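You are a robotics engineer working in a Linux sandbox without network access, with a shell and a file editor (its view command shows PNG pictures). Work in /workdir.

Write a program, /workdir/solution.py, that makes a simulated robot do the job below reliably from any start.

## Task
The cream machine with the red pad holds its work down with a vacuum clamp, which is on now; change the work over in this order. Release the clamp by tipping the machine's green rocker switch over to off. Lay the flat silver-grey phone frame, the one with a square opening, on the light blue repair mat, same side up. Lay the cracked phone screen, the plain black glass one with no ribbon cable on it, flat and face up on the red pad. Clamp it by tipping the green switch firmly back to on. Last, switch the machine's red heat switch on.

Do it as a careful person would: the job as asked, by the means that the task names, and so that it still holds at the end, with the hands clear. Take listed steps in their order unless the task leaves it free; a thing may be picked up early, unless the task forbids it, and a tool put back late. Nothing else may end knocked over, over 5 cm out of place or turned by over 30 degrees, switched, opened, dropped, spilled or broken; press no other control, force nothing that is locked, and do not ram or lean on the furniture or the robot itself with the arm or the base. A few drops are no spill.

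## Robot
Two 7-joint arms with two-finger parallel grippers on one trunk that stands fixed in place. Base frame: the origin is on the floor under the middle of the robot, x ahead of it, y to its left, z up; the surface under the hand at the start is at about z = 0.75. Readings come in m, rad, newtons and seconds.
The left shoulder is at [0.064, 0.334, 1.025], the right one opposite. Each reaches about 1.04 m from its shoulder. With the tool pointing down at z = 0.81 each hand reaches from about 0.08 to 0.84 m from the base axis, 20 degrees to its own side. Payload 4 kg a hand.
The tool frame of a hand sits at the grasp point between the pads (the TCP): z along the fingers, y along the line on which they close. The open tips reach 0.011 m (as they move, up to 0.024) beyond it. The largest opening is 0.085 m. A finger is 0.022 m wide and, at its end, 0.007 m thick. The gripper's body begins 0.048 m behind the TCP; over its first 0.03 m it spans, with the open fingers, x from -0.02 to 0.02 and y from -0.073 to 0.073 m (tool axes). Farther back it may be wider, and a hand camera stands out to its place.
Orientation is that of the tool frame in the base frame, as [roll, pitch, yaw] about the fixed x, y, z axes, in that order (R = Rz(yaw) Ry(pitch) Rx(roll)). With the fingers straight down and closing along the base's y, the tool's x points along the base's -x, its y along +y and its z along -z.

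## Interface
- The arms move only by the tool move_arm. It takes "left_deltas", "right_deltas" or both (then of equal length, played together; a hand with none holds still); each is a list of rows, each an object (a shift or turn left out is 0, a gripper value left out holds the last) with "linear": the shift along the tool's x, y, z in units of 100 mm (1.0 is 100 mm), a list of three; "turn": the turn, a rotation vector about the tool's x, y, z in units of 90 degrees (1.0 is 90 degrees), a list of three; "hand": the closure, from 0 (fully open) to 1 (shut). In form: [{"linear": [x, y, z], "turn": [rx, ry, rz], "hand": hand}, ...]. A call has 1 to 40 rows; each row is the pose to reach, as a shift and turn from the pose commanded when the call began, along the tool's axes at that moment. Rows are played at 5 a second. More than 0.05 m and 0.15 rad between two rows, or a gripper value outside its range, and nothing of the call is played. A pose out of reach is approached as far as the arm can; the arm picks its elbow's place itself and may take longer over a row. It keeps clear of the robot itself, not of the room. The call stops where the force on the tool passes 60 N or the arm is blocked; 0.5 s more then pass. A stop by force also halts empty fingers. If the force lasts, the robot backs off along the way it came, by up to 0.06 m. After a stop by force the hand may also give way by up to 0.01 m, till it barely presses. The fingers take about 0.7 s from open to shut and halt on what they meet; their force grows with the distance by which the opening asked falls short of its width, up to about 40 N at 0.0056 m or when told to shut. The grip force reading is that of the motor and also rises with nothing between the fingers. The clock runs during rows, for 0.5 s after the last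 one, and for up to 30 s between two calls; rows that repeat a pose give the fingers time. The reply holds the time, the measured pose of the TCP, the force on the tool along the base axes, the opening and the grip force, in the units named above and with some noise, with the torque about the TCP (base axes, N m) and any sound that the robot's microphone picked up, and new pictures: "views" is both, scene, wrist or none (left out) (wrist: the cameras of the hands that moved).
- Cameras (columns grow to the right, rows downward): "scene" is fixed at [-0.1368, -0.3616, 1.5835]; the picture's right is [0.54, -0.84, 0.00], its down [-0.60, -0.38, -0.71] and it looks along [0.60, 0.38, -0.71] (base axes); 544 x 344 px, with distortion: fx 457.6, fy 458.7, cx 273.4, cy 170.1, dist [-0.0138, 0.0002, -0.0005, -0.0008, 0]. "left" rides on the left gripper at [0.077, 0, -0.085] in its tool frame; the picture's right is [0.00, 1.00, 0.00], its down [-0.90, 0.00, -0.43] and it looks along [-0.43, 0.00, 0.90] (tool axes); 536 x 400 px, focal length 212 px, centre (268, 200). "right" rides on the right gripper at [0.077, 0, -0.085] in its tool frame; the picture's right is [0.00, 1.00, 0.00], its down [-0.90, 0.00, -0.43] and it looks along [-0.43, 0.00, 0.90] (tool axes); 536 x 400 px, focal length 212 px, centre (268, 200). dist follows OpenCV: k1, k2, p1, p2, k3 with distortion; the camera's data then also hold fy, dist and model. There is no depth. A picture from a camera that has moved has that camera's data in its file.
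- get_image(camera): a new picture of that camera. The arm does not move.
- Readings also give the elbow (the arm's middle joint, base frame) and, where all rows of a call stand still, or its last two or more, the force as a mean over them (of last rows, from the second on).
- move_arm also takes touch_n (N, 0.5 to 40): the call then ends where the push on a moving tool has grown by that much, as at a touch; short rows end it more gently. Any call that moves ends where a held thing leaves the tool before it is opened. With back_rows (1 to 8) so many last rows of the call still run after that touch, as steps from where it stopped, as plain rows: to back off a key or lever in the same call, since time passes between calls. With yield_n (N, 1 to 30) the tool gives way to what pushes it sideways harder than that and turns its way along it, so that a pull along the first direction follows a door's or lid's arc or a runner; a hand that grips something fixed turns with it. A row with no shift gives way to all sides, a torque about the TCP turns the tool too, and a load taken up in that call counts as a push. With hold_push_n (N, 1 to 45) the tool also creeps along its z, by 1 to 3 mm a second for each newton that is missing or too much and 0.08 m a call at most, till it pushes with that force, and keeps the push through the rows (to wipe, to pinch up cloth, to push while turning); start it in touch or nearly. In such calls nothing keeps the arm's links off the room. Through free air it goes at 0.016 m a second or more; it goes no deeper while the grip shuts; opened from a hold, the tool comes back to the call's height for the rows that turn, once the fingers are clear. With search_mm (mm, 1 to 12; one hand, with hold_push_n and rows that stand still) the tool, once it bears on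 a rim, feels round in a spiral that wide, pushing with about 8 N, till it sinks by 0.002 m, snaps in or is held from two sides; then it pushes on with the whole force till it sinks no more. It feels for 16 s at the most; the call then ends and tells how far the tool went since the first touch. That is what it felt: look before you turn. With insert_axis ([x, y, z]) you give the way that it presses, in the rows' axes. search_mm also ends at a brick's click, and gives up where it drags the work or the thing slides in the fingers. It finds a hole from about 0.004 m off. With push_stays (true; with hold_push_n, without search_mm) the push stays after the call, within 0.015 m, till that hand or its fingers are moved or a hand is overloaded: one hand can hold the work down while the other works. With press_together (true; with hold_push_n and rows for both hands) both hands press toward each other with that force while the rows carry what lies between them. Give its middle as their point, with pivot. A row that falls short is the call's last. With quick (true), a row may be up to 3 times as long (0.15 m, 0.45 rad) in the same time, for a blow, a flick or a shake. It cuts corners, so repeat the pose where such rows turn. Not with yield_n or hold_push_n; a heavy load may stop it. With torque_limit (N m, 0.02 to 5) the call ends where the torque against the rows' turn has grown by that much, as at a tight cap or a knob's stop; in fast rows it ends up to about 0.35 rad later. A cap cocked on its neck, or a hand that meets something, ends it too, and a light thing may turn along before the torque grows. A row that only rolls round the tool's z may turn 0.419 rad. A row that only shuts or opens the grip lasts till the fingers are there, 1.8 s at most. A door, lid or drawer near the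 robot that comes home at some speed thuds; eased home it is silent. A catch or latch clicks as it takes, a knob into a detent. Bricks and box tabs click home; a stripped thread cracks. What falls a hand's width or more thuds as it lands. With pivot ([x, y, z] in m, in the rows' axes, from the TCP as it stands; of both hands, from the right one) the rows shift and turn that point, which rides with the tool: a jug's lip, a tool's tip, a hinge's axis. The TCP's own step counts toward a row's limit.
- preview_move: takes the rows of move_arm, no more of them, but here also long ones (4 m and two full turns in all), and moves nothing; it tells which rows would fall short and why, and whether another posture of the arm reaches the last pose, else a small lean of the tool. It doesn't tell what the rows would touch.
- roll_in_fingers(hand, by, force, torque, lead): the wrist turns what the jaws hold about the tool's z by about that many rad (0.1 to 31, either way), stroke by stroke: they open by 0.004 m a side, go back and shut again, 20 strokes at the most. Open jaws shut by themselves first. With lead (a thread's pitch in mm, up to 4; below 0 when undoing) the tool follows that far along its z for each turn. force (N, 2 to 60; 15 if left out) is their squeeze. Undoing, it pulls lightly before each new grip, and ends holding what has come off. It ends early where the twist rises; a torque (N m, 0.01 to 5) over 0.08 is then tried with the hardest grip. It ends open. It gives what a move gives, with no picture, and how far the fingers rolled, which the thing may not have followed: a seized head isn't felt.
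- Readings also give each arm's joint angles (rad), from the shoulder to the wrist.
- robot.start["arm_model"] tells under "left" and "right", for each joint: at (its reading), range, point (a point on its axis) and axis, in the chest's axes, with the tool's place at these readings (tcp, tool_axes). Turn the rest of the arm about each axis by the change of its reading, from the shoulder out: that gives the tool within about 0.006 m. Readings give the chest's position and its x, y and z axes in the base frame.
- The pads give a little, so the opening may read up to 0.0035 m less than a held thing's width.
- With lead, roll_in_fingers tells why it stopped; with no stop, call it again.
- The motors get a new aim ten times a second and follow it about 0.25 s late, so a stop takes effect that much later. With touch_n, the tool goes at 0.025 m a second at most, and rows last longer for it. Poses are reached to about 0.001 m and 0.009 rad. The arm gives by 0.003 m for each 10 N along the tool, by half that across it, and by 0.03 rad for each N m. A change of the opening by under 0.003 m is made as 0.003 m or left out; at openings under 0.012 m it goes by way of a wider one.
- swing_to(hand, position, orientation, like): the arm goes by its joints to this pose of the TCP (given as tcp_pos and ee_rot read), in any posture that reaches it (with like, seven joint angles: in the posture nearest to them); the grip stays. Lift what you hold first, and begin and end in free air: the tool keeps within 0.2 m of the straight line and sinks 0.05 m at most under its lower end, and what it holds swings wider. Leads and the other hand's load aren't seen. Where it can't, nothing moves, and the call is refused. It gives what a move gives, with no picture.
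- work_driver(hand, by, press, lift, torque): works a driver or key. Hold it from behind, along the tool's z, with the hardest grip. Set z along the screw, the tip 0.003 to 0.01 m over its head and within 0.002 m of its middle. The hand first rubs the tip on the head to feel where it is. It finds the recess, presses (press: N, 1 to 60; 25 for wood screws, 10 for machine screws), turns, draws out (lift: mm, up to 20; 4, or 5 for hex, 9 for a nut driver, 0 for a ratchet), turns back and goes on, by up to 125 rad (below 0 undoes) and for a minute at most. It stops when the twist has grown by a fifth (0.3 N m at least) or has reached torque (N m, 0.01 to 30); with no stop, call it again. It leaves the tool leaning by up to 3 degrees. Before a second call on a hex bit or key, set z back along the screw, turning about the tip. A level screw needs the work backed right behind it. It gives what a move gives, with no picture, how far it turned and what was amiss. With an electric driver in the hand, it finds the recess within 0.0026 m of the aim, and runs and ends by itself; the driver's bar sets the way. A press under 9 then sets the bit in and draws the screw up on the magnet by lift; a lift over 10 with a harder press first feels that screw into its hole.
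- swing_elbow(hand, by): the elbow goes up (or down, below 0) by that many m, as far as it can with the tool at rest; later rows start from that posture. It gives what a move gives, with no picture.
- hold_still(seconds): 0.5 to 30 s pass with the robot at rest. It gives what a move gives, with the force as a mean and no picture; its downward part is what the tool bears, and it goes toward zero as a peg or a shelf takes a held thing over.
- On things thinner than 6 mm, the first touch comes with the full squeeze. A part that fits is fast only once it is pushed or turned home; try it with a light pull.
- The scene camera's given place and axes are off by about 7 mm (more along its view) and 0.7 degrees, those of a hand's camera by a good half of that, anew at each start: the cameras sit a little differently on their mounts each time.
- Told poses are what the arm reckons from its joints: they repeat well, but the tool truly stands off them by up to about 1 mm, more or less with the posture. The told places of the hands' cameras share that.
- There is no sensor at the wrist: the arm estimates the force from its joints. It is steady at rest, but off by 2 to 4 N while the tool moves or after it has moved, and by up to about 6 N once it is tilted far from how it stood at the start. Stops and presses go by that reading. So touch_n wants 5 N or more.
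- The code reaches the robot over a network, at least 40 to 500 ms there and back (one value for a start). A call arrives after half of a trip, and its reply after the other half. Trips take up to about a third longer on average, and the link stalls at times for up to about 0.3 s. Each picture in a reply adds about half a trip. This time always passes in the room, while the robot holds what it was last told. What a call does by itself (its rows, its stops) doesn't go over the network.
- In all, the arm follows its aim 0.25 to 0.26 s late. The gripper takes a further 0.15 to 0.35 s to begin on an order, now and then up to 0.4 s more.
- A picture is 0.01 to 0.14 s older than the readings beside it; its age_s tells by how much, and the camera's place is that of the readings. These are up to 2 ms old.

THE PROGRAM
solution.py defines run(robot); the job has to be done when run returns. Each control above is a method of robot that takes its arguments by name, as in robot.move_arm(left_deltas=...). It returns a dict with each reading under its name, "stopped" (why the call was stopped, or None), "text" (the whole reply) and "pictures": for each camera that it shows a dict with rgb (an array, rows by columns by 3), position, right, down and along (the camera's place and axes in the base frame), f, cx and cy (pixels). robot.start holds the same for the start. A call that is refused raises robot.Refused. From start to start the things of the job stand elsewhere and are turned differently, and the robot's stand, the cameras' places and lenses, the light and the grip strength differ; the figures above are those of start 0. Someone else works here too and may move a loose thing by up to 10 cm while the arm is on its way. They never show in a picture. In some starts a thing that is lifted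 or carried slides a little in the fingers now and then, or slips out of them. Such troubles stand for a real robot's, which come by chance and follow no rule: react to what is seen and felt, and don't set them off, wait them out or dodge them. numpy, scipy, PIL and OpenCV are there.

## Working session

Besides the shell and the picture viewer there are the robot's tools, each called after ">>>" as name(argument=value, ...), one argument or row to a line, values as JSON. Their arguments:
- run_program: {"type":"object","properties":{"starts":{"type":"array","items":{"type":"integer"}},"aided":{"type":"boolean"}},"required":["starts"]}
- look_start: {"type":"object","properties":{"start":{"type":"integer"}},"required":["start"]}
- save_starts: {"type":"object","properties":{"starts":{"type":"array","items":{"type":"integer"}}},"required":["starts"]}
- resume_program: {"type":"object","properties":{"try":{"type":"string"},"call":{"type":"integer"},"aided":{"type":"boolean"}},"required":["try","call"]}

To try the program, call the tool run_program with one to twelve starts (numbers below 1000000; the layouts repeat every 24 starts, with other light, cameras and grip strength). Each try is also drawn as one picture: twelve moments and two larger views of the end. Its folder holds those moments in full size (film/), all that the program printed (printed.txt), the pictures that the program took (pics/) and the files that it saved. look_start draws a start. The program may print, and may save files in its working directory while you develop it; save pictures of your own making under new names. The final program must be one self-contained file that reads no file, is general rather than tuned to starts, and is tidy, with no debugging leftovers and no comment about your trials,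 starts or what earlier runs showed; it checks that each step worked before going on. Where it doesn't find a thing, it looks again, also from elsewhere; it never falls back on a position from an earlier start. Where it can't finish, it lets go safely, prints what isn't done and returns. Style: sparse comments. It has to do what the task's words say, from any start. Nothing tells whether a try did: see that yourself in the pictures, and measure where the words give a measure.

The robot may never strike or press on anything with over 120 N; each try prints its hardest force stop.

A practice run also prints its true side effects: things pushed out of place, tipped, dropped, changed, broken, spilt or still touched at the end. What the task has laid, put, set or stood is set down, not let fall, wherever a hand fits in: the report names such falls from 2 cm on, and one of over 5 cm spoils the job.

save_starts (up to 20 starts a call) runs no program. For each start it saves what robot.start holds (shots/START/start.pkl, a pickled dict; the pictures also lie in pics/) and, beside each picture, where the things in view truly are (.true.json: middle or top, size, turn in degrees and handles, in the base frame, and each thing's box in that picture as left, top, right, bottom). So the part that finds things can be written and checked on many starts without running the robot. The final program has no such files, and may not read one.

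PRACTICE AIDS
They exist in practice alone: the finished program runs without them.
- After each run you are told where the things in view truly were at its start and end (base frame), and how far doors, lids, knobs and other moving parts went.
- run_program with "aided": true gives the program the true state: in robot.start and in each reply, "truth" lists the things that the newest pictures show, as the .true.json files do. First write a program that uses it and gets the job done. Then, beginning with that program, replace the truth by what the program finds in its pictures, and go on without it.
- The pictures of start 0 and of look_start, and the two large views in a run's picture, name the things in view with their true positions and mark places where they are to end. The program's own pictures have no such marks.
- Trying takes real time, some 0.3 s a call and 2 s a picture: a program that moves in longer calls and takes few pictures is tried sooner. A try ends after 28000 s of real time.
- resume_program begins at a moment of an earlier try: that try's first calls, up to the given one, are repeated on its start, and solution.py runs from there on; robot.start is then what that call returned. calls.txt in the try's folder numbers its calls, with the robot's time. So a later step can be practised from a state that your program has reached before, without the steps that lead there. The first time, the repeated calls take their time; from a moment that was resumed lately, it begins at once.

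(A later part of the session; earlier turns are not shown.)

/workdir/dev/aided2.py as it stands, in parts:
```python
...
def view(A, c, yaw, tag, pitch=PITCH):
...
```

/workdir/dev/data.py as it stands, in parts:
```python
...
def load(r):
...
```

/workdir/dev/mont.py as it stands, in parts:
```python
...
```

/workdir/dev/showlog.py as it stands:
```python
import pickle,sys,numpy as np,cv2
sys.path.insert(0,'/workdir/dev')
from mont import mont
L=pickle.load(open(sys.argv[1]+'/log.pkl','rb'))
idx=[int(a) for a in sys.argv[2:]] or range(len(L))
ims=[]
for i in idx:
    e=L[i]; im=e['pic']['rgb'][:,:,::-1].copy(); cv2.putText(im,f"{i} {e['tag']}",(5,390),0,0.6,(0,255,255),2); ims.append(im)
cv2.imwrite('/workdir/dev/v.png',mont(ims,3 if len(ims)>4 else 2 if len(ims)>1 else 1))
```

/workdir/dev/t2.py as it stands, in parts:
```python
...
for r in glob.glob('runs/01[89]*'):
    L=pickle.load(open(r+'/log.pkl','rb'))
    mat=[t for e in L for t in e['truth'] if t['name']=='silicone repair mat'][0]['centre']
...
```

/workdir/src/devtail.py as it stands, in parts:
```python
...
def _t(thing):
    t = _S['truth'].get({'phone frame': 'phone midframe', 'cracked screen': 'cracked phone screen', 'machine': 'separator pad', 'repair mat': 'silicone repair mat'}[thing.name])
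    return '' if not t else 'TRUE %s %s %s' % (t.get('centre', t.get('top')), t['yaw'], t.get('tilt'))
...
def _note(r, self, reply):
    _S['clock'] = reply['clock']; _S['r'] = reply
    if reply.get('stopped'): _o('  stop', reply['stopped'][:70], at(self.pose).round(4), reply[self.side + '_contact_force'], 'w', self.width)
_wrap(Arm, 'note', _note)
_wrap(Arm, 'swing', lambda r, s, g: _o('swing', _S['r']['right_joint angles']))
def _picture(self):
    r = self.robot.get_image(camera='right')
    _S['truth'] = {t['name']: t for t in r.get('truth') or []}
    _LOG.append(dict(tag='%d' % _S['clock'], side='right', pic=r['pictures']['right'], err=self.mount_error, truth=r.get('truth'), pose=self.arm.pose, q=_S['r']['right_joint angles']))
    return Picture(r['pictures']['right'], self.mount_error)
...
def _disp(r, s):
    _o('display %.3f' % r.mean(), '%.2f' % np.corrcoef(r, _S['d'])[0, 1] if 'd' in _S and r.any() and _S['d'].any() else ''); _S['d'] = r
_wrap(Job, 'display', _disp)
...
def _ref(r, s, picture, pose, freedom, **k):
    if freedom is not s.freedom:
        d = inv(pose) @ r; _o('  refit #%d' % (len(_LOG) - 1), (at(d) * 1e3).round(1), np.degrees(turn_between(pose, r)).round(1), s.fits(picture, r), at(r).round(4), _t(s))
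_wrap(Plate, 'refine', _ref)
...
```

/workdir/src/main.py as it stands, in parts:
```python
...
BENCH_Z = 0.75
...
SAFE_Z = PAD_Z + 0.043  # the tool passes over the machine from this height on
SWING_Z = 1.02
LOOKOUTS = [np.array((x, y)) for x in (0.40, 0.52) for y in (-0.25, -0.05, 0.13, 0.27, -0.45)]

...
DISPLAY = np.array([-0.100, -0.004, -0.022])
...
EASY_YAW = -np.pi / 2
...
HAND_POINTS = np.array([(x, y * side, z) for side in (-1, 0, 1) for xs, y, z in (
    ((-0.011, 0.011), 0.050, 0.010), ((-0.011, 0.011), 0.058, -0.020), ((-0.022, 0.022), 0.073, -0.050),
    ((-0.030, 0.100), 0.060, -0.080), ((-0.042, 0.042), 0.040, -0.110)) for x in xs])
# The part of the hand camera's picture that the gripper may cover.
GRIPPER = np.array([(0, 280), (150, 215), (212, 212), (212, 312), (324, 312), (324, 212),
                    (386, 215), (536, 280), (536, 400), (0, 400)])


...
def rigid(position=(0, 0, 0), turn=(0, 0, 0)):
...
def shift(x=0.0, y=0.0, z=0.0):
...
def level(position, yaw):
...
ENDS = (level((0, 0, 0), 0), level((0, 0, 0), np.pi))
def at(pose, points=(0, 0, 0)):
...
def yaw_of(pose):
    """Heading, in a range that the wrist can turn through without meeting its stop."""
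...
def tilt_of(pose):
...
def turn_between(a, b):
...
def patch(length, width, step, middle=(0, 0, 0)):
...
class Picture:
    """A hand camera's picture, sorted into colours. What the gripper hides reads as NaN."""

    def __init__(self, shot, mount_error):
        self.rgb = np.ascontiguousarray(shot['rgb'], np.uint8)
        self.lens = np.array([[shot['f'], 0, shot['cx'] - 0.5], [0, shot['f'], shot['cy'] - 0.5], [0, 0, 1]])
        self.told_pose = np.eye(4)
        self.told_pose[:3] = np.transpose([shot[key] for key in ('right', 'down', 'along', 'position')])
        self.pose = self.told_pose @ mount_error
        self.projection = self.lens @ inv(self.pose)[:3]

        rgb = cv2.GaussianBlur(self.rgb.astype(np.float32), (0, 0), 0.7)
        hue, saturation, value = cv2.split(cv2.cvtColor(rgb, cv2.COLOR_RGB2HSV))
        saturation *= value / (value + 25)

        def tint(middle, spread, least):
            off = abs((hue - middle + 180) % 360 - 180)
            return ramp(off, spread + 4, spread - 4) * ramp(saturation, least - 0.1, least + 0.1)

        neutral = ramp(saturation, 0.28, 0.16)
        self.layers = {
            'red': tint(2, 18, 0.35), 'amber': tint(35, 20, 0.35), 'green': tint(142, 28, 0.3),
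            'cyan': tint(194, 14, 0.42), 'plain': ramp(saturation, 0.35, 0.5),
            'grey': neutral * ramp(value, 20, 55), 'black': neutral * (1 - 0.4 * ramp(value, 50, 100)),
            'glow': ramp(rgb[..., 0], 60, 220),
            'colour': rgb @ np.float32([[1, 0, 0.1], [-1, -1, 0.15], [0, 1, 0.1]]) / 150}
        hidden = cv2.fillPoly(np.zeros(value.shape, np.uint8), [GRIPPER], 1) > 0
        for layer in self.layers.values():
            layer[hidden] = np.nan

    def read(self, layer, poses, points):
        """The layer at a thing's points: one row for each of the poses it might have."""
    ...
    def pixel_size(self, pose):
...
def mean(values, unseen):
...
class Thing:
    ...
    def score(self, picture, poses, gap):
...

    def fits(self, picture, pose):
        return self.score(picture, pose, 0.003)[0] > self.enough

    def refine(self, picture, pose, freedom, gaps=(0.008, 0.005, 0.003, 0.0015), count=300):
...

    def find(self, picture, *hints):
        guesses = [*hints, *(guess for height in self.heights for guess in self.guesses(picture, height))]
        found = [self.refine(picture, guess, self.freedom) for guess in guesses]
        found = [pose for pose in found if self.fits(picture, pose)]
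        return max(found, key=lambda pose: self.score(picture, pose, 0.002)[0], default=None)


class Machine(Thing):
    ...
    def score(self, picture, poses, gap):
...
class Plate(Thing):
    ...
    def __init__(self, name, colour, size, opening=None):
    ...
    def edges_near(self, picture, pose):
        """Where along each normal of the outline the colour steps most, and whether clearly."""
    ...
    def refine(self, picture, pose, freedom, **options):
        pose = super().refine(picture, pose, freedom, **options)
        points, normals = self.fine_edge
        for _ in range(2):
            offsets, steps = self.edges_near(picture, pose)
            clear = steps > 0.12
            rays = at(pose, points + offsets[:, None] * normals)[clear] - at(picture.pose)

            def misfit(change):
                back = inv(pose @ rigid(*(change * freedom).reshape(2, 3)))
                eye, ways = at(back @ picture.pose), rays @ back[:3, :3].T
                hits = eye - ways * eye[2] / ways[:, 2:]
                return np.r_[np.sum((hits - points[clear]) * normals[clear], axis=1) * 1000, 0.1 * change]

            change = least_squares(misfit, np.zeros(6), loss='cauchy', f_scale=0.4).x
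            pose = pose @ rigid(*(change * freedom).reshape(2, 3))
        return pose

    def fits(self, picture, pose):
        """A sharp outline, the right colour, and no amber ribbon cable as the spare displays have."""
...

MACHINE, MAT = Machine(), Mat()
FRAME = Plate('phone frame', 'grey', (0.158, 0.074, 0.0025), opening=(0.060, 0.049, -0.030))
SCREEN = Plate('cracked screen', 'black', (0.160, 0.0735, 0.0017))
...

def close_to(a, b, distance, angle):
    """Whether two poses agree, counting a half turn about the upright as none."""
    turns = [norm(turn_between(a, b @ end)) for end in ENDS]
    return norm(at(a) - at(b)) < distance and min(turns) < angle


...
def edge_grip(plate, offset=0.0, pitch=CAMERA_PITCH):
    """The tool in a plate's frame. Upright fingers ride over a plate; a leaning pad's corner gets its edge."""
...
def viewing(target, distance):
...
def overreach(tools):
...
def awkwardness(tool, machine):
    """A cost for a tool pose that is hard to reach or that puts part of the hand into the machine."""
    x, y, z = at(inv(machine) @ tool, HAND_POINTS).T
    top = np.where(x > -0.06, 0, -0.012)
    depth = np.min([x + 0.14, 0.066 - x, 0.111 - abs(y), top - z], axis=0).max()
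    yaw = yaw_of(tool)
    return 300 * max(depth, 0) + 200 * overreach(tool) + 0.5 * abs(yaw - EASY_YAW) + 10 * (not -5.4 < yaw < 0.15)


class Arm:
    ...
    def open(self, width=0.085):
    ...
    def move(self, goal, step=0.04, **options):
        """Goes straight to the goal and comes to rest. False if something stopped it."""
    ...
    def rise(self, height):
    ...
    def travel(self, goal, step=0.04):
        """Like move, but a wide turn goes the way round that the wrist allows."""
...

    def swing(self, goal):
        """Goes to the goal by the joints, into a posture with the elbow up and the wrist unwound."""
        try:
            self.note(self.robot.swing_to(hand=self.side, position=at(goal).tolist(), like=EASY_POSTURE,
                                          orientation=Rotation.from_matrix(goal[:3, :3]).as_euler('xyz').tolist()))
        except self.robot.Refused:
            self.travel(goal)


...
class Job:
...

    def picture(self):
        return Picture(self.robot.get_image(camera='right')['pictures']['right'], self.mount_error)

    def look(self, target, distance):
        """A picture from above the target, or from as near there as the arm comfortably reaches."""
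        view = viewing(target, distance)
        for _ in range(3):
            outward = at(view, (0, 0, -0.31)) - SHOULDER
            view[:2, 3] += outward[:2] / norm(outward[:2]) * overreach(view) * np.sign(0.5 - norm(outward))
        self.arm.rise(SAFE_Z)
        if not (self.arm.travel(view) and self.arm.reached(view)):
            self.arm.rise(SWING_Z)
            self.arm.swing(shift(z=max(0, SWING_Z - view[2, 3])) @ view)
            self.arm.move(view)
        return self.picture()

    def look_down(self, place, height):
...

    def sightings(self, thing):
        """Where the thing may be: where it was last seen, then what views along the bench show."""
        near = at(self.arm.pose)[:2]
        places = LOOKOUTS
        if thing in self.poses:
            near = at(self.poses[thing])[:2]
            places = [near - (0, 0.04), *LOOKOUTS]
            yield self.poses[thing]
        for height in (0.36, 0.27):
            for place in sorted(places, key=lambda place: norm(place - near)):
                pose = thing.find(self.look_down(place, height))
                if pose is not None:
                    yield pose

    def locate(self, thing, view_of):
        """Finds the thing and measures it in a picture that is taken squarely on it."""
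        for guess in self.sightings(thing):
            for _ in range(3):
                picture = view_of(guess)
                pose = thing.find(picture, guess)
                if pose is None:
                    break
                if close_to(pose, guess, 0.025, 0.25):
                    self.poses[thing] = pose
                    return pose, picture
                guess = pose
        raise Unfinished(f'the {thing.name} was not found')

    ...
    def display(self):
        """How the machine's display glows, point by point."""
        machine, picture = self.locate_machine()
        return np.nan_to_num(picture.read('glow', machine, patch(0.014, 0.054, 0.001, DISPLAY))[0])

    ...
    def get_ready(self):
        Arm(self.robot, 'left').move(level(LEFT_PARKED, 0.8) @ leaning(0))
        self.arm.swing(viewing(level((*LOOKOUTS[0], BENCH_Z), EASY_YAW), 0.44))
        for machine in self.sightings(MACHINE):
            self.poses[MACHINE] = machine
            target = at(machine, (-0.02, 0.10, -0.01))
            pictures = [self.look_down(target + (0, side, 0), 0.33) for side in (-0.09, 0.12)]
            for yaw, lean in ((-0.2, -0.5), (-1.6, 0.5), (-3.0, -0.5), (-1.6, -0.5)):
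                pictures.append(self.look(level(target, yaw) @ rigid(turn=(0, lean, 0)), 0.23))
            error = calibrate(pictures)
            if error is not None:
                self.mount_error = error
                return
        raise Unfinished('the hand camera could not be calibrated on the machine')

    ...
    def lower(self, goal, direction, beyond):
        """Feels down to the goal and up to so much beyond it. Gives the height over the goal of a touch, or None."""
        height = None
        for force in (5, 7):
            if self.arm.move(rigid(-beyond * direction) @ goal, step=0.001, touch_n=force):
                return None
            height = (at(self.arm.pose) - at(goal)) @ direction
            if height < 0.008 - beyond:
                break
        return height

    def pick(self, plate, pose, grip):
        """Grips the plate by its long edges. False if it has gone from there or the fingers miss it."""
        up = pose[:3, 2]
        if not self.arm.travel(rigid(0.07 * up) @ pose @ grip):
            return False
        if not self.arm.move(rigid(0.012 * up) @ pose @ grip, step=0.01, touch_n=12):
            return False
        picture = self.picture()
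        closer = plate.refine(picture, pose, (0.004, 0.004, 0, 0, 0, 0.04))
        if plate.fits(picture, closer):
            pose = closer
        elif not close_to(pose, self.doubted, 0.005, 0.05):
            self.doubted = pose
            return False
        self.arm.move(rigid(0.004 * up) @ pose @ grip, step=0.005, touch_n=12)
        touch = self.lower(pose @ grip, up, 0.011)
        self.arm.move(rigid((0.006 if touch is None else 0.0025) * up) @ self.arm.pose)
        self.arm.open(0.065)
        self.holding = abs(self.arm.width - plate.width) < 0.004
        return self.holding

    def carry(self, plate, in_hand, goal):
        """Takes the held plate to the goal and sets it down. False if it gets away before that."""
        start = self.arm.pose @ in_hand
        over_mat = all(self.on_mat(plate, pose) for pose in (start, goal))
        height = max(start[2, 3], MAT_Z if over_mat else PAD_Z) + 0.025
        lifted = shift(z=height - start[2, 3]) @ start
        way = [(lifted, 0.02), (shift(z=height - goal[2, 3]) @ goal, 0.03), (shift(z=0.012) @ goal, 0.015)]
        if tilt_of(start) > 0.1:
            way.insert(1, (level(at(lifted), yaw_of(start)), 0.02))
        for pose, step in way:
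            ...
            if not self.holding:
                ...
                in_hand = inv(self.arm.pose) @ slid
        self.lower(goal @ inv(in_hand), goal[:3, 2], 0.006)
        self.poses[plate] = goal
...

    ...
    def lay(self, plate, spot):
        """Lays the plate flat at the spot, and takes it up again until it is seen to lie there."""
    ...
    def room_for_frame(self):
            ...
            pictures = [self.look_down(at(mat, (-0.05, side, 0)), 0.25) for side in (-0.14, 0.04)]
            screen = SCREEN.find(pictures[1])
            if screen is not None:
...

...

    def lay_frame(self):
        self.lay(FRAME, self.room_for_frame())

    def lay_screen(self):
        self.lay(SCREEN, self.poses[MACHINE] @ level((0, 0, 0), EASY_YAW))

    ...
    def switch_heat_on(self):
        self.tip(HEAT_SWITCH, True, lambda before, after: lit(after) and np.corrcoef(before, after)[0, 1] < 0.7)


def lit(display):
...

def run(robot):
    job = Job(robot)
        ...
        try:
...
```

```bash
cd /workdir && cut -c1-175 runs/020_start4/out.txt | sed 's/stopped in row//; s/(right hand): the force on the tool changed by.*\] \[/touch [/'; echo; cut -c1-175 runs/020_start16/out.txt | sed 's/stopped in row//' | grep -v 'refit.*True' | sed -n '2,3p;8,36p'
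```

```text
  10.1 swing [-0.438, 0.122, -0.211, 1.719, -0.412, 1.422, 1.883]
  31.6 calib (array([ 4.199, -2.862, -0.029]), array([-6.484,  1.081,  1.175]))
  34.9 located #7 machine [ 0.4   -0.255  0.83 ] y0.7 t0.0 TRUE [0.4, -0.255, 0.83] -90.0 None
  34.9 display 0.368 
  46.3   stop  13 touch [-1.3, -1.6, -0.3] w 0.0
  53.6 located #8 machine [ 0.4   -0.256  0.83 ] y0.3 t0.0 TRUE [0.4, -0.255, 0.83] -90.0 None
  53.6 display 0.000 
  69.0 located #14 repair mat [0.396 0.149 0.753] y-0.2 t0.0 TRUE [0.397, 0.151, 0.753] -90.0 0
  73.6 spots 0.004 0 0
  73.6 spots 0.004 3397 0.03271763026714325
  77.0 located #17 cracked screen [0.298 0.211 0.754] y-273.0 t0.1 TRUE [0.297, 0.213, 0.754] -93.0 0
  77.0 grip [ 0.003 -0.     0.017] y-180.0 t154.5 goal [0.294 0.272 0.755] y-270.0 t0.0
  84.2   refit #19 [-0.1  0.3  0. ] [ 0.   0.  -0.1] True [0.297 0.211 0.755] TRUE [0.297, 0.213, 0.754] -93.0 0
  89.2   stop  13 touch [0.1, -2.0, 0.1] w 0.0853
  89.2 lower -4.5
  91.7 pick True 0.0725 25.2 [0.909, 0.826, -0.232, 1.768, -0.192, 0.168, 0.665]
  93.1   refit #20 [ 0.9 -0.8 -4.1] [-0.7 -2.8  0. ] True [0.298 0.211 0.773] TRUE [0.298, 0.213, 0.777] -93.0 0
  95.2   refit #21 [1.6 0.  3.5] [-1.1  5.1 -0.3] True [0.294 0.274 0.783] TRUE [0.294, 0.274, 0.783] -90.0 3
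  97.0   refit #22 [-1.2  0.2 -4.1] [ 0.4 -5.8  0.2] True [0.294 0.271 0.763] TRUE [0.294, 0.273, 0.767] -90.0 3
 101.0   stop  15 touch [-0.8, -2.4, 0.5] w 0.0725
 101.0 lower -3.2
 101.0 carry True 0.0725
 105.5 located #23 cracked screen [0.295 0.272 0.753] y-89.9 t1.1 TRUE [0.294, 0.275, 0.755] -90.0 0
 109.9 located #24 repair mat [0.396 0.149 0.753] y-0.1 t0.0 TRUE [0.397, 0.151, 0.753] -90.0 0
 114.5 spots 0.004 45 0.007035435719414361
 147.1 located #35 phone frame [ 0.423 -0.23   0.831] y-91.4 t2.0 TRUE [0.424, -0.229, 0.832] -92.0 0
 147.1 grip [-0.003  0.     0.016] y0.0 t154.5 goal [0.322 0.1   0.755] y-118.6 t0.0
 153.2   refit #37 [0.1 0.4 0. ] [ 0.   0.  -0.1] True [ 0.424 -0.23   0.833] TRUE [0.424, -0.229, 0.832] -92.0 0
 158.0   stop  12 touch [-0.6, -1.1, 1.1] w 0.0853
 158.0 lower -3.6
 160.7 pick True 0.074 26.2 [-0.307, 0.515, -0.302, 2.091, -0.508, 0.63, 2.004]
 162.2   refit #38 [-0.8 -0.1 -3.2] [1.4 2.  0.1] True [ 0.424 -0.23   0.853] TRUE [0.424, -0.229, 0.855] -91.0 1
 166.0   refit #39 [-0.6  1.   2. ] [-0.8 -1.5  0.3] True [0.322 0.1   0.861] TRUE [0.322, 0.102, 0.861] -118.0 2
 168.7   refit #40 [ 0.5 -0.3 -0.7] [ 1.6  0.8 -0.3] True [0.321 0.099 0.767] TRUE [0.322, 0.101, 0.768] -119.0 0
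 173.1   stop  17 touch [-0.2, -2.9, -0.8] w 0.074
 173.1 lower -1.1
 173.1 carry True 0.074
 177.7 located #41 phone frame [0.322 0.1   0.753] y-118.4 t0.4 TRUE [0.323, 0.102, 0.754] -119.0 0
 181.4 located #42 cracked screen [0.294 0.273 0.754] y-89.8 t0.7 TRUE [0.294, 0.275, 0.755] -90.0 0
 181.4 grip [-0.003  0.     0.017] y0.0 t154.5 goal [ 0.4   -0.256  0.832] y-89.7 t0.0
 188.4   refit #44 [ 0.3 -0.1  0. ] [0.  0.  0.2] True [0.294 0.273 0.755] TRUE [0.294, 0.275, 0.755] -90.0 0
 193.5   stop  14 touch [-0.2, -1.3, 0.5] w 0.0853
 193.5 lower -4.8
 196.2 pick True 0.0725 25.6 [1.012, 0.895, -0.154, 1.559, -0.307, 0.305, 0.771]
 198.4   refit #45 [-1.4  2.3 -7.6] [-0.3  3.   0.2] False [0.296 0.274 0.845] TRUE [0.294, 0.275, 0.853] -90.0 0
 203.4   refit #46 [-5.3  1.1 -0.6] [-0.3  1.8 -0.3] True [ 0.399 -0.251  0.857] TRUE [0.399, -0.255, 0.856] -90.0 0
 205.0   refit #47 [ 5.5 -0.5 -1.6] [0.6 1.3 0.1] True [ 0.4   -0.261  0.842] TRUE [0.4, -0.26, 0.844] -90.0 2
 209.2   stop  16 touch [0.8, -1.8, 1.0] w 0.0725
 209.2 lower -1.3
 209.2 carry True 0.0725
 213.3 located #48 cracked screen [ 0.4   -0.257  0.831] y-269.8 t1.1 TRUE [0.4, -0.256, 0.831] -90.0 0
 216.7 located #49 machine [ 0.4   -0.255  0.83 ] y-0.1 t0.0 TRUE [0.4, -0.255, 0.83] -90.0 None
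 216.7 display 0.000 
 228.2   stop  14 touch [0.1, -1.1, 1.5] w 0.0
 235.4 located #50 machine [ 0.4   -0.256  0.83 ] y0.6 t0.0 TRUE [0.4, -0.255, 0.83] -90.0 None
 235.4 display 0.330 
 237.2 located #51 machine [ 0.4   -0.256  0.83 ] y-0.1 t0.0 TRUE [0.4, -0.255, 0.83] -90.0 None
 237.2 display 0.332 0.80
 248.7   stop  13 touch [-0.9, -1.0, 0.8] w 0.0
 255.9 located #52 machine [ 0.4   -0.256  0.83 ] y0.5 t0.0 TRUE [0.4, -0.255, 0.83] -90.0 None
 255.9 display 0.469 0.28

  37.6 calib (array([-2.376, -4.458,  4.923]), array([ 4.309, -3.914, -4.324]))
  40.7 located #7 machine [ 0.452 -0.254  0.83 ] y0.0 t0.0 TRUE [0.45, -0.255, 0.83] -90.0 None
  73.3 located #14 repair mat [0.448 0.155 0.753] y0.1 t0.0 TRUE [0.447, 0.152, 0.753] -90.0 0
  77.7 spots 0.004 0 0
  77.7 spots 0.004 3425 0.03239775076508522
  81.3 located #17 cracked screen [0.349 0.214 0.754] y-272.9 t0.8 TRUE [0.347, 0.213, 0.754] -93.0 0
  81.3 grip [ 0.003 -0.     0.017] y-180.0 t154.5 goal [0.345 0.278 0.755] y-270.0 t0.0
  92.6   stop  10 (right hand): the force on the tool changed by as mu [0.349 0.218 0.769] [0.7, -0.1, 2.2] w 0.0853
  94.5   stop  7 (right hand): the force on the tool changed by as muc [0.349 0.218 0.769] [-0.6, 0.4, 2.1] w 0.0853
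  94.5 lower -2.3
  97.6 pick True 0.0724 36.2 [0.833, 0.862, -0.222, 1.653, -0.278, 0.269, 0.836]
 106.3   stop  16 (right hand): the force on the tool changed by as mu [0.345 0.281 0.775] [0.3, -0.5, 1.8] w 0.0724
 106.3 lower 0.1
 106.3 carry True 0.0724
 110.5 located #23 cracked screen [0.346 0.277 0.755] y-90.1 t1.4 TRUE [0.345, 0.276, 0.755] -90.0 0
 114.3 located #24 repair mat [0.447 0.154 0.753] y-0.1 t0.0 TRUE [0.447, 0.152, 0.753] -90.0 0
 118.8 spots 0.004 67 0.007153688936432602
 133.1 swing [1.033, 1.805, -1.723, 1.463, 0.023, -1.977, 0.756]
 137.6 swing [1.033, 1.805, -1.723, 1.463, 0.023, -1.977, 0.756]
 138.4 located #29 phone frame [0.315 0.392 0.829] y-16.9 t21.4 TRUE [0.479, -0.292, 0.832] 90.0 0
 138.4 grip [ 0.029 -0.     0.016] y-180.0 t139.9 goal [0.373 0.105 0.755] y-298.6 t0.0
 153.7 lower 39.2
 156.1 pick False 0.0652 0.0 [1.033, 1.805, -1.723, 1.463, 0.023, -1.977, 0.756]
 160.1 swing [1.033, 1.805, -1.723, 1.463, 0.023, -1.977, 0.756]
 160.9 located #32 phone frame [0.316 0.392 0.829] y-16.8 t21.2 TRUE [0.479, -0.292, 0.832] 90.0 0
 160.9 grip [ 0.029 -0.     0.016] y-180.0 t139.9 goal [0.373 0.105 0.755] y-298.6 t0.0
 176.2 lower 39.5
 178.7 pick False 0.0652 0.1 [1.033, 1.805, -1.723, 1.463, 0.023, -1.977, 0.756]
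 182.4 swing [1.033, 1.805, -1.723, 1.463, 0.023, -1.977, 0.756]
 183.2 located #35 phone frame [0.316 0.392 0.829] y-16.8 t21.2 TRUE [0.479, -0.292, 0.832] 90.0 0
 183.2 grip [ 0.029 -0.     0.016] y-180.0 t139.9 goal [0.373 0.105 0.755] y-298.6 t0.0
```

```bash
cd /workdir && python dev/showlog.py runs/020_start16 27 28 29 1 3 4 && cp dev/v.png dev/v2.png && python dev/showlog.py runs/020_start4 5 6 7 14 38 45 && python -c "
import cv2,numpy as np
cv2.imwrite('dev/v.png',cv2.resize(np.vstack([cv2.imread('dev/v2.png'),cv2.imread('dev/v.png')]),None,fx=.85,fy=.85,interpolation=cv2.INTER_AREA))"
```

```text
(no output)
```

View /workdir/dev/v.png

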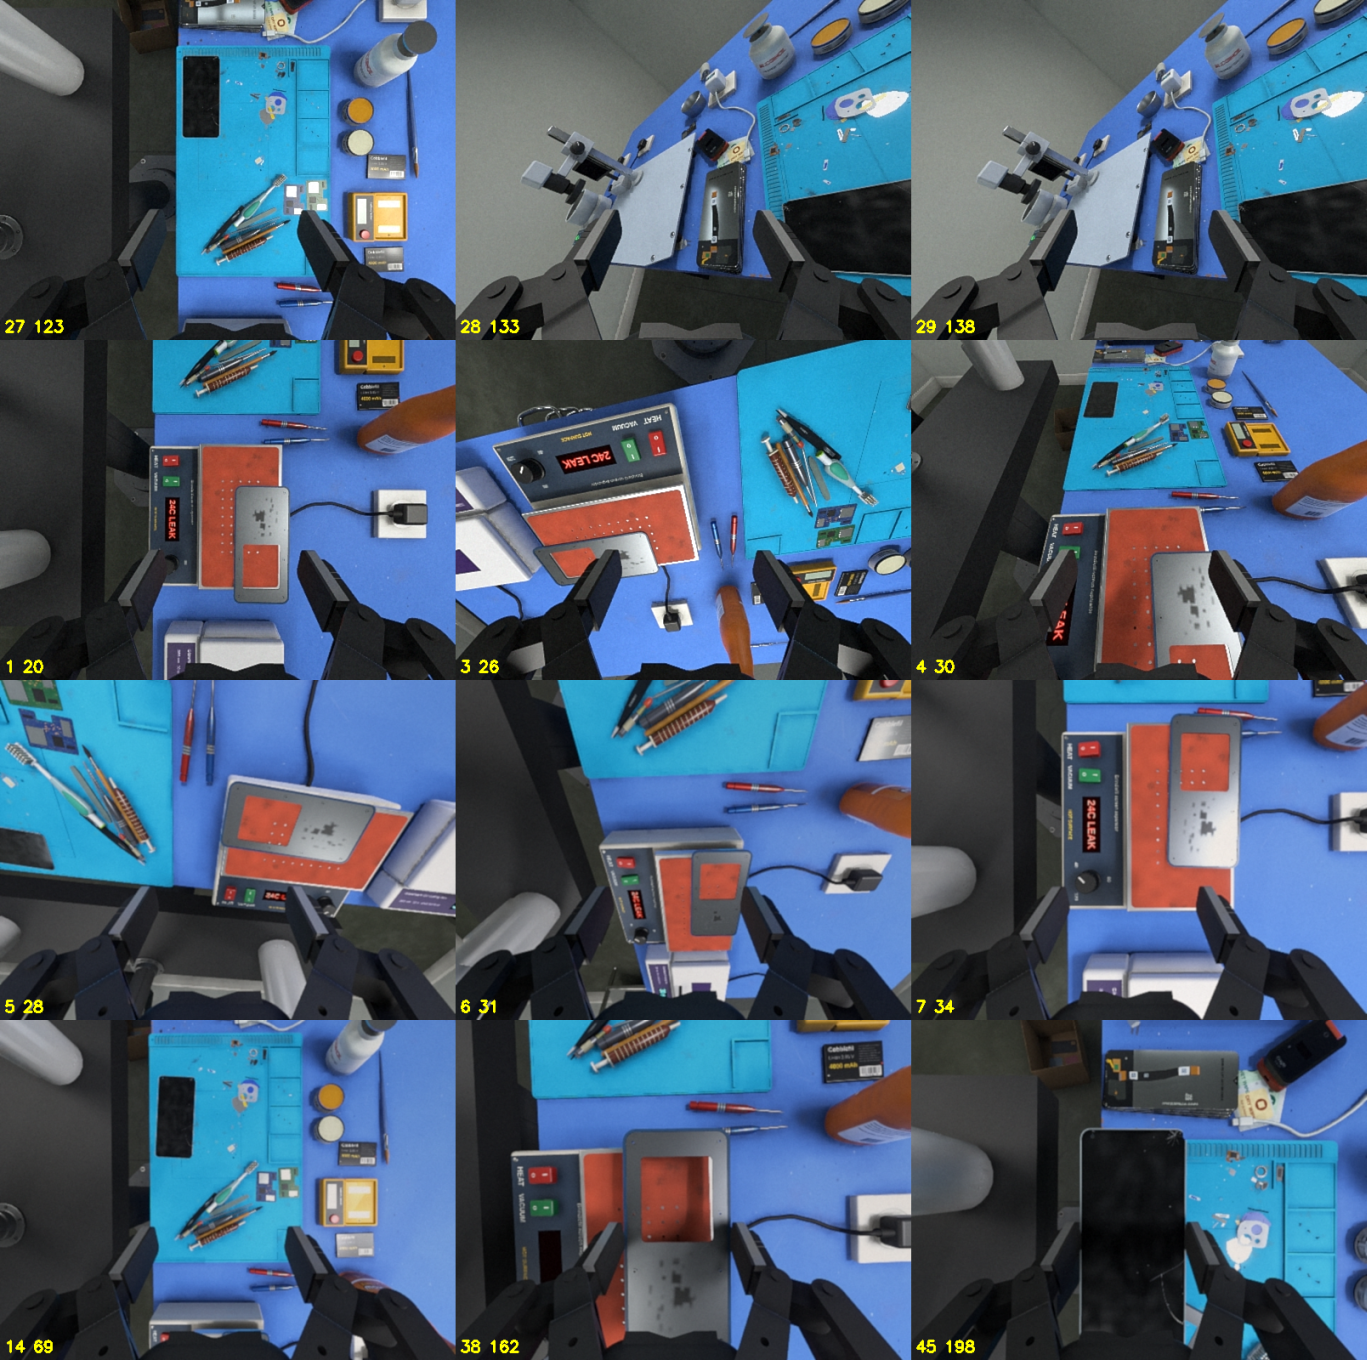

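```bash
cd /workdir && python - <<'EOF'
s=open('src/main.py').read()
def rep(a,b):
    global s
    assert s.count(a)==1,(s.count(a),a)
    s=s.replace(a,b)
rep('''# The part of the hand camera's picture that the gripper may cover.
GRIPPER = np.array([(0, 280), (150, 215), (212, 212), (212, 312), (324, 312), (324, 212),
                    (386, 215), (536, 280), (536, 400), (0, 400)])
''','''# The part of the hand camera's picture that the gripper may cover, and the window between its open fingers.
GRIPPER = np.array([(0, 280), (150, 214), (386, 214), (536, 280), (536, 400), (0, 400)])
WINDOW = np.s_[:312, 212:324]
''')
rep("def __init__(self, shot, mount_error):","def __init__(self, shot, mount_error, close_up=False):")
rep('''[GRIPPER], 1) > 0
''','''[GRIPPER], 1) > 0
        hidden[WINDOW] &= close_up
''')
rep('''    def picture(self):
        return Picture(self.robot.get_image(camera='right')['pictures']['right'], self.mount_error)''','''    def picture(self, close_up=False):
        return Picture(self.robot.get_image(camera='right')['pictures']['right'], self.mount_error, close_up)''')
# acceptance
i=s.index('    def fits(self, picture, pose):\n        """A sharp'); j=s.index('MACHINE, MAT =')
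s=s[:i]+'''    def fits(self, picture, pose, in_view=0.6):
        """A sharp outline, the right colour, and no amber ribbon cable as the spare displays have."""
        offsets, steps = self.edges_near(picture, pose)
        seen = ~np.isnan(steps)
        sharp = (steps > 0.12) & (abs(offsets) < 1.3 * picture.pixel_size(pose))
        return (seen.mean() > in_view and sharp.sum() > 0.75 * seen.sum()
                and mean(picture.read(self.colour, pose, self.fine_face), 0.8)[0] > 0.7
                and mean(picture.read('amber', pose, self.fine_face), 0)[0] < 0.01)

    def follow(self, picture, pose, freedom):
        """The pose measured anew in a close-up, which shows only one end; None if it isn't there."""
        pose = self.refine(picture, pose, freedom)
        return pose if self.fits(picture, pose, in_view=0.2) else None


'''+s[j:]
rep('''    def find(self, picture, *hints):
''','''    def find(self, picture, *hints, possible=lambda pose: True):
''')
rep("if self.fits(picture, pose)]","if self.fits(picture, pose) and possible(pose)]")
rep('''def close_to(a, b''','''def depth_in(machine, points):
    """How far the deepest of the points lies inside the machine's body."""
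    x, y, z = at(inv(machine), points).T
    top = np.where(x > -0.06, 0, -0.012)
    return np.min([x + 0.14, 0.066 - x, 0.111 - abs(y), top - z], axis=0).max()


def can_rest(plate, pose, machine):
    """Whether the bench, the small things on it or the machine could hold the plate in this pose."""
    points = at(pose, plate.fine_face)
    low, high = points[:, 2].min() - BENCH_Z, points[:, 2].max() - BENCH_Z
    return low > -0.02 and (high < 0.04 or depth_in(machine, points) > -0.012)


def close_to(a, b''')
rep('''    x, y, z = at(inv(machine) @ tool, HAND_POINTS).T
    top = np.where(x > -0.06, 0, -0.012)
    depth = np.min([x + 0.14, 0.066 - x, 0.111 - abs(y), top - z], axis=0).max()
    yaw = yaw_of(tool)
    return 300 * max(depth, 0) + 200 * overreach(tool) + 0.5 * abs(yaw - EASY_YAW) + 10 * (not -5.4 < yaw < 0.15)
''','''    yaw, lean = yaw_of(tool), np.pi - tilt_of(tool)
    return (300 * max(depth_in(machine, at(tool, HAND_POINTS)), 0) + 200 * overreach(tool)
            + 30 * max(lean - 0.8, 0) + 0.5 * abs(yaw - EASY_YAW) + 10 * (not -5.4 < yaw < 0.15))
''')
rep('''            self.arm.rise(SWING_Z)
            self.arm.swing(shift(z=max(0, SWING_Z - view[2, 3])) @ view)
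            self.arm.move(view)
''','''            self.arm.unwind()
            self.arm.travel(view)
''')
rep('''        self.arm.rise(SAFE_Z)
        if not (self''','''        view[2, 3] = max(view[2, 3], SAFE_Z)
        self.arm.rise(SAFE_Z)
        if not (self''')
rep('''    def swing(self, goal):
        """Goes to the goal by the joints, into a posture with the elbow up and the wrist unwound."""
''','''    def unwind(self):
        """Goes high over the bench by the joints, into a posture with the elbow up and the wrist free to turn."""
        goal = viewing(level((*LOOKOUTS[0], BENCH_Z), EASY_YAW), 0.44)
        self.rise(goal[2, 3] - 0.08)
''')
rep("        self.arm.swing(viewing(level((*LOOKOUTS[0], BENCH_Z), EASY_YAW), 0.44))\n","        self.arm.unwind()\n")
rep("SWING_Z = 1.02\n","")
rep("pose = thing.find(self.look_down(place, height))","pose = self.find(thing, self.look_down(place, height))")
rep("pose = thing.find(picture, guess)","pose = self.find(thing, picture, guess)")
rep("screen = SCREEN.find(pictures[1])","screen = self.find(SCREEN, pictures[1])")
rep('''    def sightings(self, thing):''','''    def find(self, thing, picture, *hints):
        if isinstance(thing, Plate):
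            return thing.find(picture, *hints, possible=lambda pose: can_rest(thing, pose, self.poses[MACHINE]))
        return thing.find(picture, *hints)

    def sightings(self, thing):''')
rep('''        return np.nan_to_num(picture.read('glow', machine, patch(0.014, 0.054, 0.001, DISPLAY))[0])''','''        return np.nan_to_num(picture.read('glow', machine, patch(0.020, 0.060, 0.0005, DISPLAY))).reshape(41, -1)''')
rep("lit(after) and np.corrcoef(before, after)[0, 1] < 0.7)","lit(after) and not same_text(before, after))")
rep('''def run(robot):''','''def same_text(display, other):
    return cv2.matchTemplate(display, other[6:-6, 6:-6], cv2.TM_CCOEFF_NORMED).max() > 0.75


def run(robot):''')
rep('''        picture = self.picture()
        closer = plate.refine(picture, pose, (0.004, 0.004, 0, 0, 0, 0.04))
        if plate.fits(picture, closer):
''','''        closer = plate.follow(self.picture(close_up=True), pose, (0.004, 0.004, 0, 0, 0, 0.04))
        if closer is not None:
''')
rep('''            picture = self.picture()
            slid = plate.refine(picture, self.poses[plate], (0.006, 0.001, 0.004, 0.02, 0.1, 0.01))
            if plate.fits(picture, slid):
''','''            slid = plate.follow(self.picture(close_up=True), self.poses[plate], (0.006, 0.001, 0.001, 0, 0.08, 0.01))
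            if slid is not None and not close_to(slid, self.poses[plate], 0.003, 0.05):
''')
rep("if height < 0.008 - beyond:","if height < 0.011 - beyond:")
rep("goal[:3, 2], 0.006)","goal[:3, 2], 0.007)")
rep('''    def lay_frame(self):
''','''    def pad(self):
        return self.poses[MACHINE] @ level((0, 0, 0), EASY_YAW)

    def lay_frame(self):
        self.poses[FRAME] = self.pad()
''')
rep("self.lay(SCREEN, self.poses[MACHINE] @ level((0, 0, 0), EASY_YAW))","self.lay(SCREEN, self.pad())")
rep("        for _ in range(2):\n            offsets","        for _ in range(3):\n            offsets")
open('src/main.py','w').write(s)
s=open('src/devtail.py').read()
rep("'swing', lambda r, s, g:","'unwind', lambda r, s:")
rep("def _picture(self):","def _picture(self, close_up=False):")
rep("self.mount_error)\nJob","self.mount_error, close_up)\nJob")
rep("np.corrcoef(r, _S['d'])[0, 1]","cv2.matchTemplate(r, _S['d'][6:-6, 6:-6], cv2.TM_CCOEFF_NORMED).max()")
rep("s.fits(picture, r)","s.fits(picture, r, .2)")
rep("reply['stopped'][:70]","reply['stopped'][15:90].replace('(right hand): ', '').split(' on the tool changed')[0]")
open('src/devtail.py','w').write(s)
EOF
cat > dev/t6.py <<'EOF'
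# every logged picture: false positives and misses of the plate finder
import pickle,sys,glob
exec(open('/workdir/src/main.py').read())
np.set_printoptions(suppress=True,linewidth=200,precision=1)
def stats(pl,P,T):
    o,st=pl.edges_near(P,T); seen=~np.isnan(st); sh=(st>.12)&(abs(o)<1.3*P.pixel_size(T))
    return 'seen %.2f sharp %.2f face %.2f amber %.3f score %.2f'%(seen.mean(),sh.sum()/max(1,seen.sum()),mean(P.read(pl.colour,T,pl.fine_face),.8)[0],mean(P.read('amber',T,pl.fine_face),0)[0],pl.score(P,T,.002)[0]),seen.mean(),sh.sum()/max(1,seen.sum())
n=0;low=[]
for r in sys.argv[1:]:
    L=pickle.load(open(r+'/log.pkl','rb'))
    pad=[t for e in L for t in e['truth'] if t['name']=='separator pad'][0]['top']; M=level(pad,0)
    for i,e in enumerate(L):
        if e['pose'][2,3]<.8: continue
        P=Picture(e['pic'],L[-1]['err']); T={t['name']:t for t in e['truth']}
        for pl,nm in((FRAME,'phone midframe'),(SCREEN,'cracked phone screen')):
            t=T.get(nm)
            if t and norm(at(e['pose'])-t['centre'])<.05: continue
            f=pl.find(P,possible=lambda p:can_rest(pl,p,M))
            if f is not None and (not t or norm(at(f)-t['centre'])>.025): print('FALSE',r,i,nm,at(f).round(3).tolist(),round(np.degrees(tilt_of(f))),stats(pl,P,f)[0])
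            elif f is not None: n+=1; low.append(stats(pl,P,f)[2])
            elif t:
                g=pl.refine(P,level(np.add(t['centre'],(0,0,.001)),np.radians(t['yaw'])),(.002,.002,.002,.02,.02,.02)); s,seen,_=stats(pl,P,g)
                if seen>.7: print('miss',r,i,nm,s)
print(n,np.sort(low)[:10].round(2).tolist())
EOF
time python dev/t6.py runs/020_start4 runs/020_start16
cat > dev/t7.py <<'EOF'
import pickle,sys,glob
exec(open('/workdir/src/main.py').read())
np.set_printoptions(suppress=True,linewidth=200,precision=1)
for r in sys.argv[1:]:
    L=pickle.load(open(r+'/log.pkl','rb'))
    for i,e in enumerate(L):
        T={t['name']:t for t in e['truth']}
        for pl,nm in((FRAME,'phone midframe'),(SCREEN,'cracked phone screen')):
            t=T.get(nm)
            if t and norm(at(e['pose'])-t['centre'])<.022:
                P=Picture(e['pic'],L[-1]['err'],True)
                g=e['pose']@inv(edge_grip(pl)); g=min((g@E for E in ENDS),key=lambda p:abs((yaw_of(p)-np.radians(t['yaw'])+np.pi)%(2*np.pi)-np.pi))
                out=[]
                for d in (np.eye(4),rigid((.012,0,0),(0,.15,0)),rigid((-.012,0,0),(0,.15,0)),rigid((0,0,0),(0,-.2,0))):
                    f=pl.follow(P,g@d,(0.006, 0.001, 0.001, 0, 0.08, 0.01))
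                    out.append(None if f is None else '%s %.1f'%(at(inv(g)@f)*1e3,np.degrees(turn_between(g,f))[1]))
                print(i,nm[:5],*out,sep=' | ')
EOF
python dev/t7.py runs/020_start4 runs/020_start16
```

```text
miss runs/020_start4 4 cracked phone screen seen 1.00 sharp 1.00 face 0.89 amber 0.000 score 0.58
miss runs/020_start4 30 cracked phone screen seen 0.72 sharp 1.00 face 0.95 amber 0.000 score 0.62
miss runs/020_start4 33 phone midframe seen 0.75 sharp 0.66 face 0.91 amber 0.000 score 0.53
miss runs/020_start4 33 cracked phone screen seen 1.00 sharp 0.72 face 0.49 amber 0.000 score 0.06
miss runs/020_start16 4 cracked phone screen seen 1.00 sharp 1.00 face 0.92 amber 0.000 score 0.66
52 [0.77, 0.86, 0.88, 0.9, 0.91, 0.92, 0.94, 0.96, 0.96, 0.96]
20 | crack | [-1.1  1.2  0.4] -1.0 | [-1.1  1.2  0.4] -1.0 | [-1.1  1.2  0.4] -1.1 | [-1.4  1.2  1.5] -2.5
21 | crack | [-1.8  1.5 -1.5] -0.8 | [-1.7  1.4 -1.5] -0.7 | [-1.8  1.5 -1.5] -0.8 | [-2.4  1.6 -1.2] -2.3
22 | crack | [-1.3  1.  -0.1] -0.9 | [-1.2  1.1 -0.2] -0.7 | [-1.2  1.  -0.3] -0.6 | None
38 | phone | [-0.9  0.8 -0.5] -0.4 | [-0.9  0.7 -0.3] -0.5 | [-0.9  0.7 -0.3] -0.5 | [-1.   0.9 -0.3] -0.7
39 | phone | [-1.1  1.  -1.6] 1.4 | [-1.1  1.  -1.8] 1.7 | [-1.1  1.  -1.7] 1.7 | [-1.2  0.9 -1.5] 1.3
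40 | phone | [-0.5  1.3 -3. ] 3.4 | [-0.5  1.3 -3.3] 3.5 | [-0.5  1.3 -3. ] 3.4 | [-0.5  1.3 -3. ] 3.4
45 | crack | [-0.7  1.  -1.9] 0.2 | [ 0.1  1.2 -4.2] 3.9 | [-0.7  1.1 -2.4] 0.7 | [-0.9  1.  -1.6] -0.3
46 | crack | [-0.5  1.   0.9] 0.2 | [ 1.7 -0.6  6.7] 0.7 | [-4.6  0.1  4.2] 4.4 | [-6.3  0.8  2.7] -2.5
47 | crack | [-0.   0.5  0.4] 0.3 | [-0.   0.5  0.4] 0.3 | [-0.   0.5  0.4] 0.4 | [-1.5  0.5  4. ] -4.7
20 | crack | [-0.6  0.7 -2.5] -0.2 | [-0.6  0.7 -2.8] 0.0 | [-0.6  0.7 -2.5] -0.2 | [-0.7  0.6 -2.2] -0.6
21 | crack | [-0.6  0.7 -3.7] 0.4 | [ 1.4 -1.2  1.5] 1.2 | [-0.4  0.6 -3.5] 0.8 | [-0.4  0.5 -3.3] 0.6
22 | crack | [-0.6  0.6 -2.3] -0.6 | [-0.5  0.7 -2.6] -0.3 | [-0.6  0.7 -2.4] -0.5 | [-0.6  0.6 -2.2] -0.7
real	5m21.992s
user	5m21.805s
sys	0m0.240s
```

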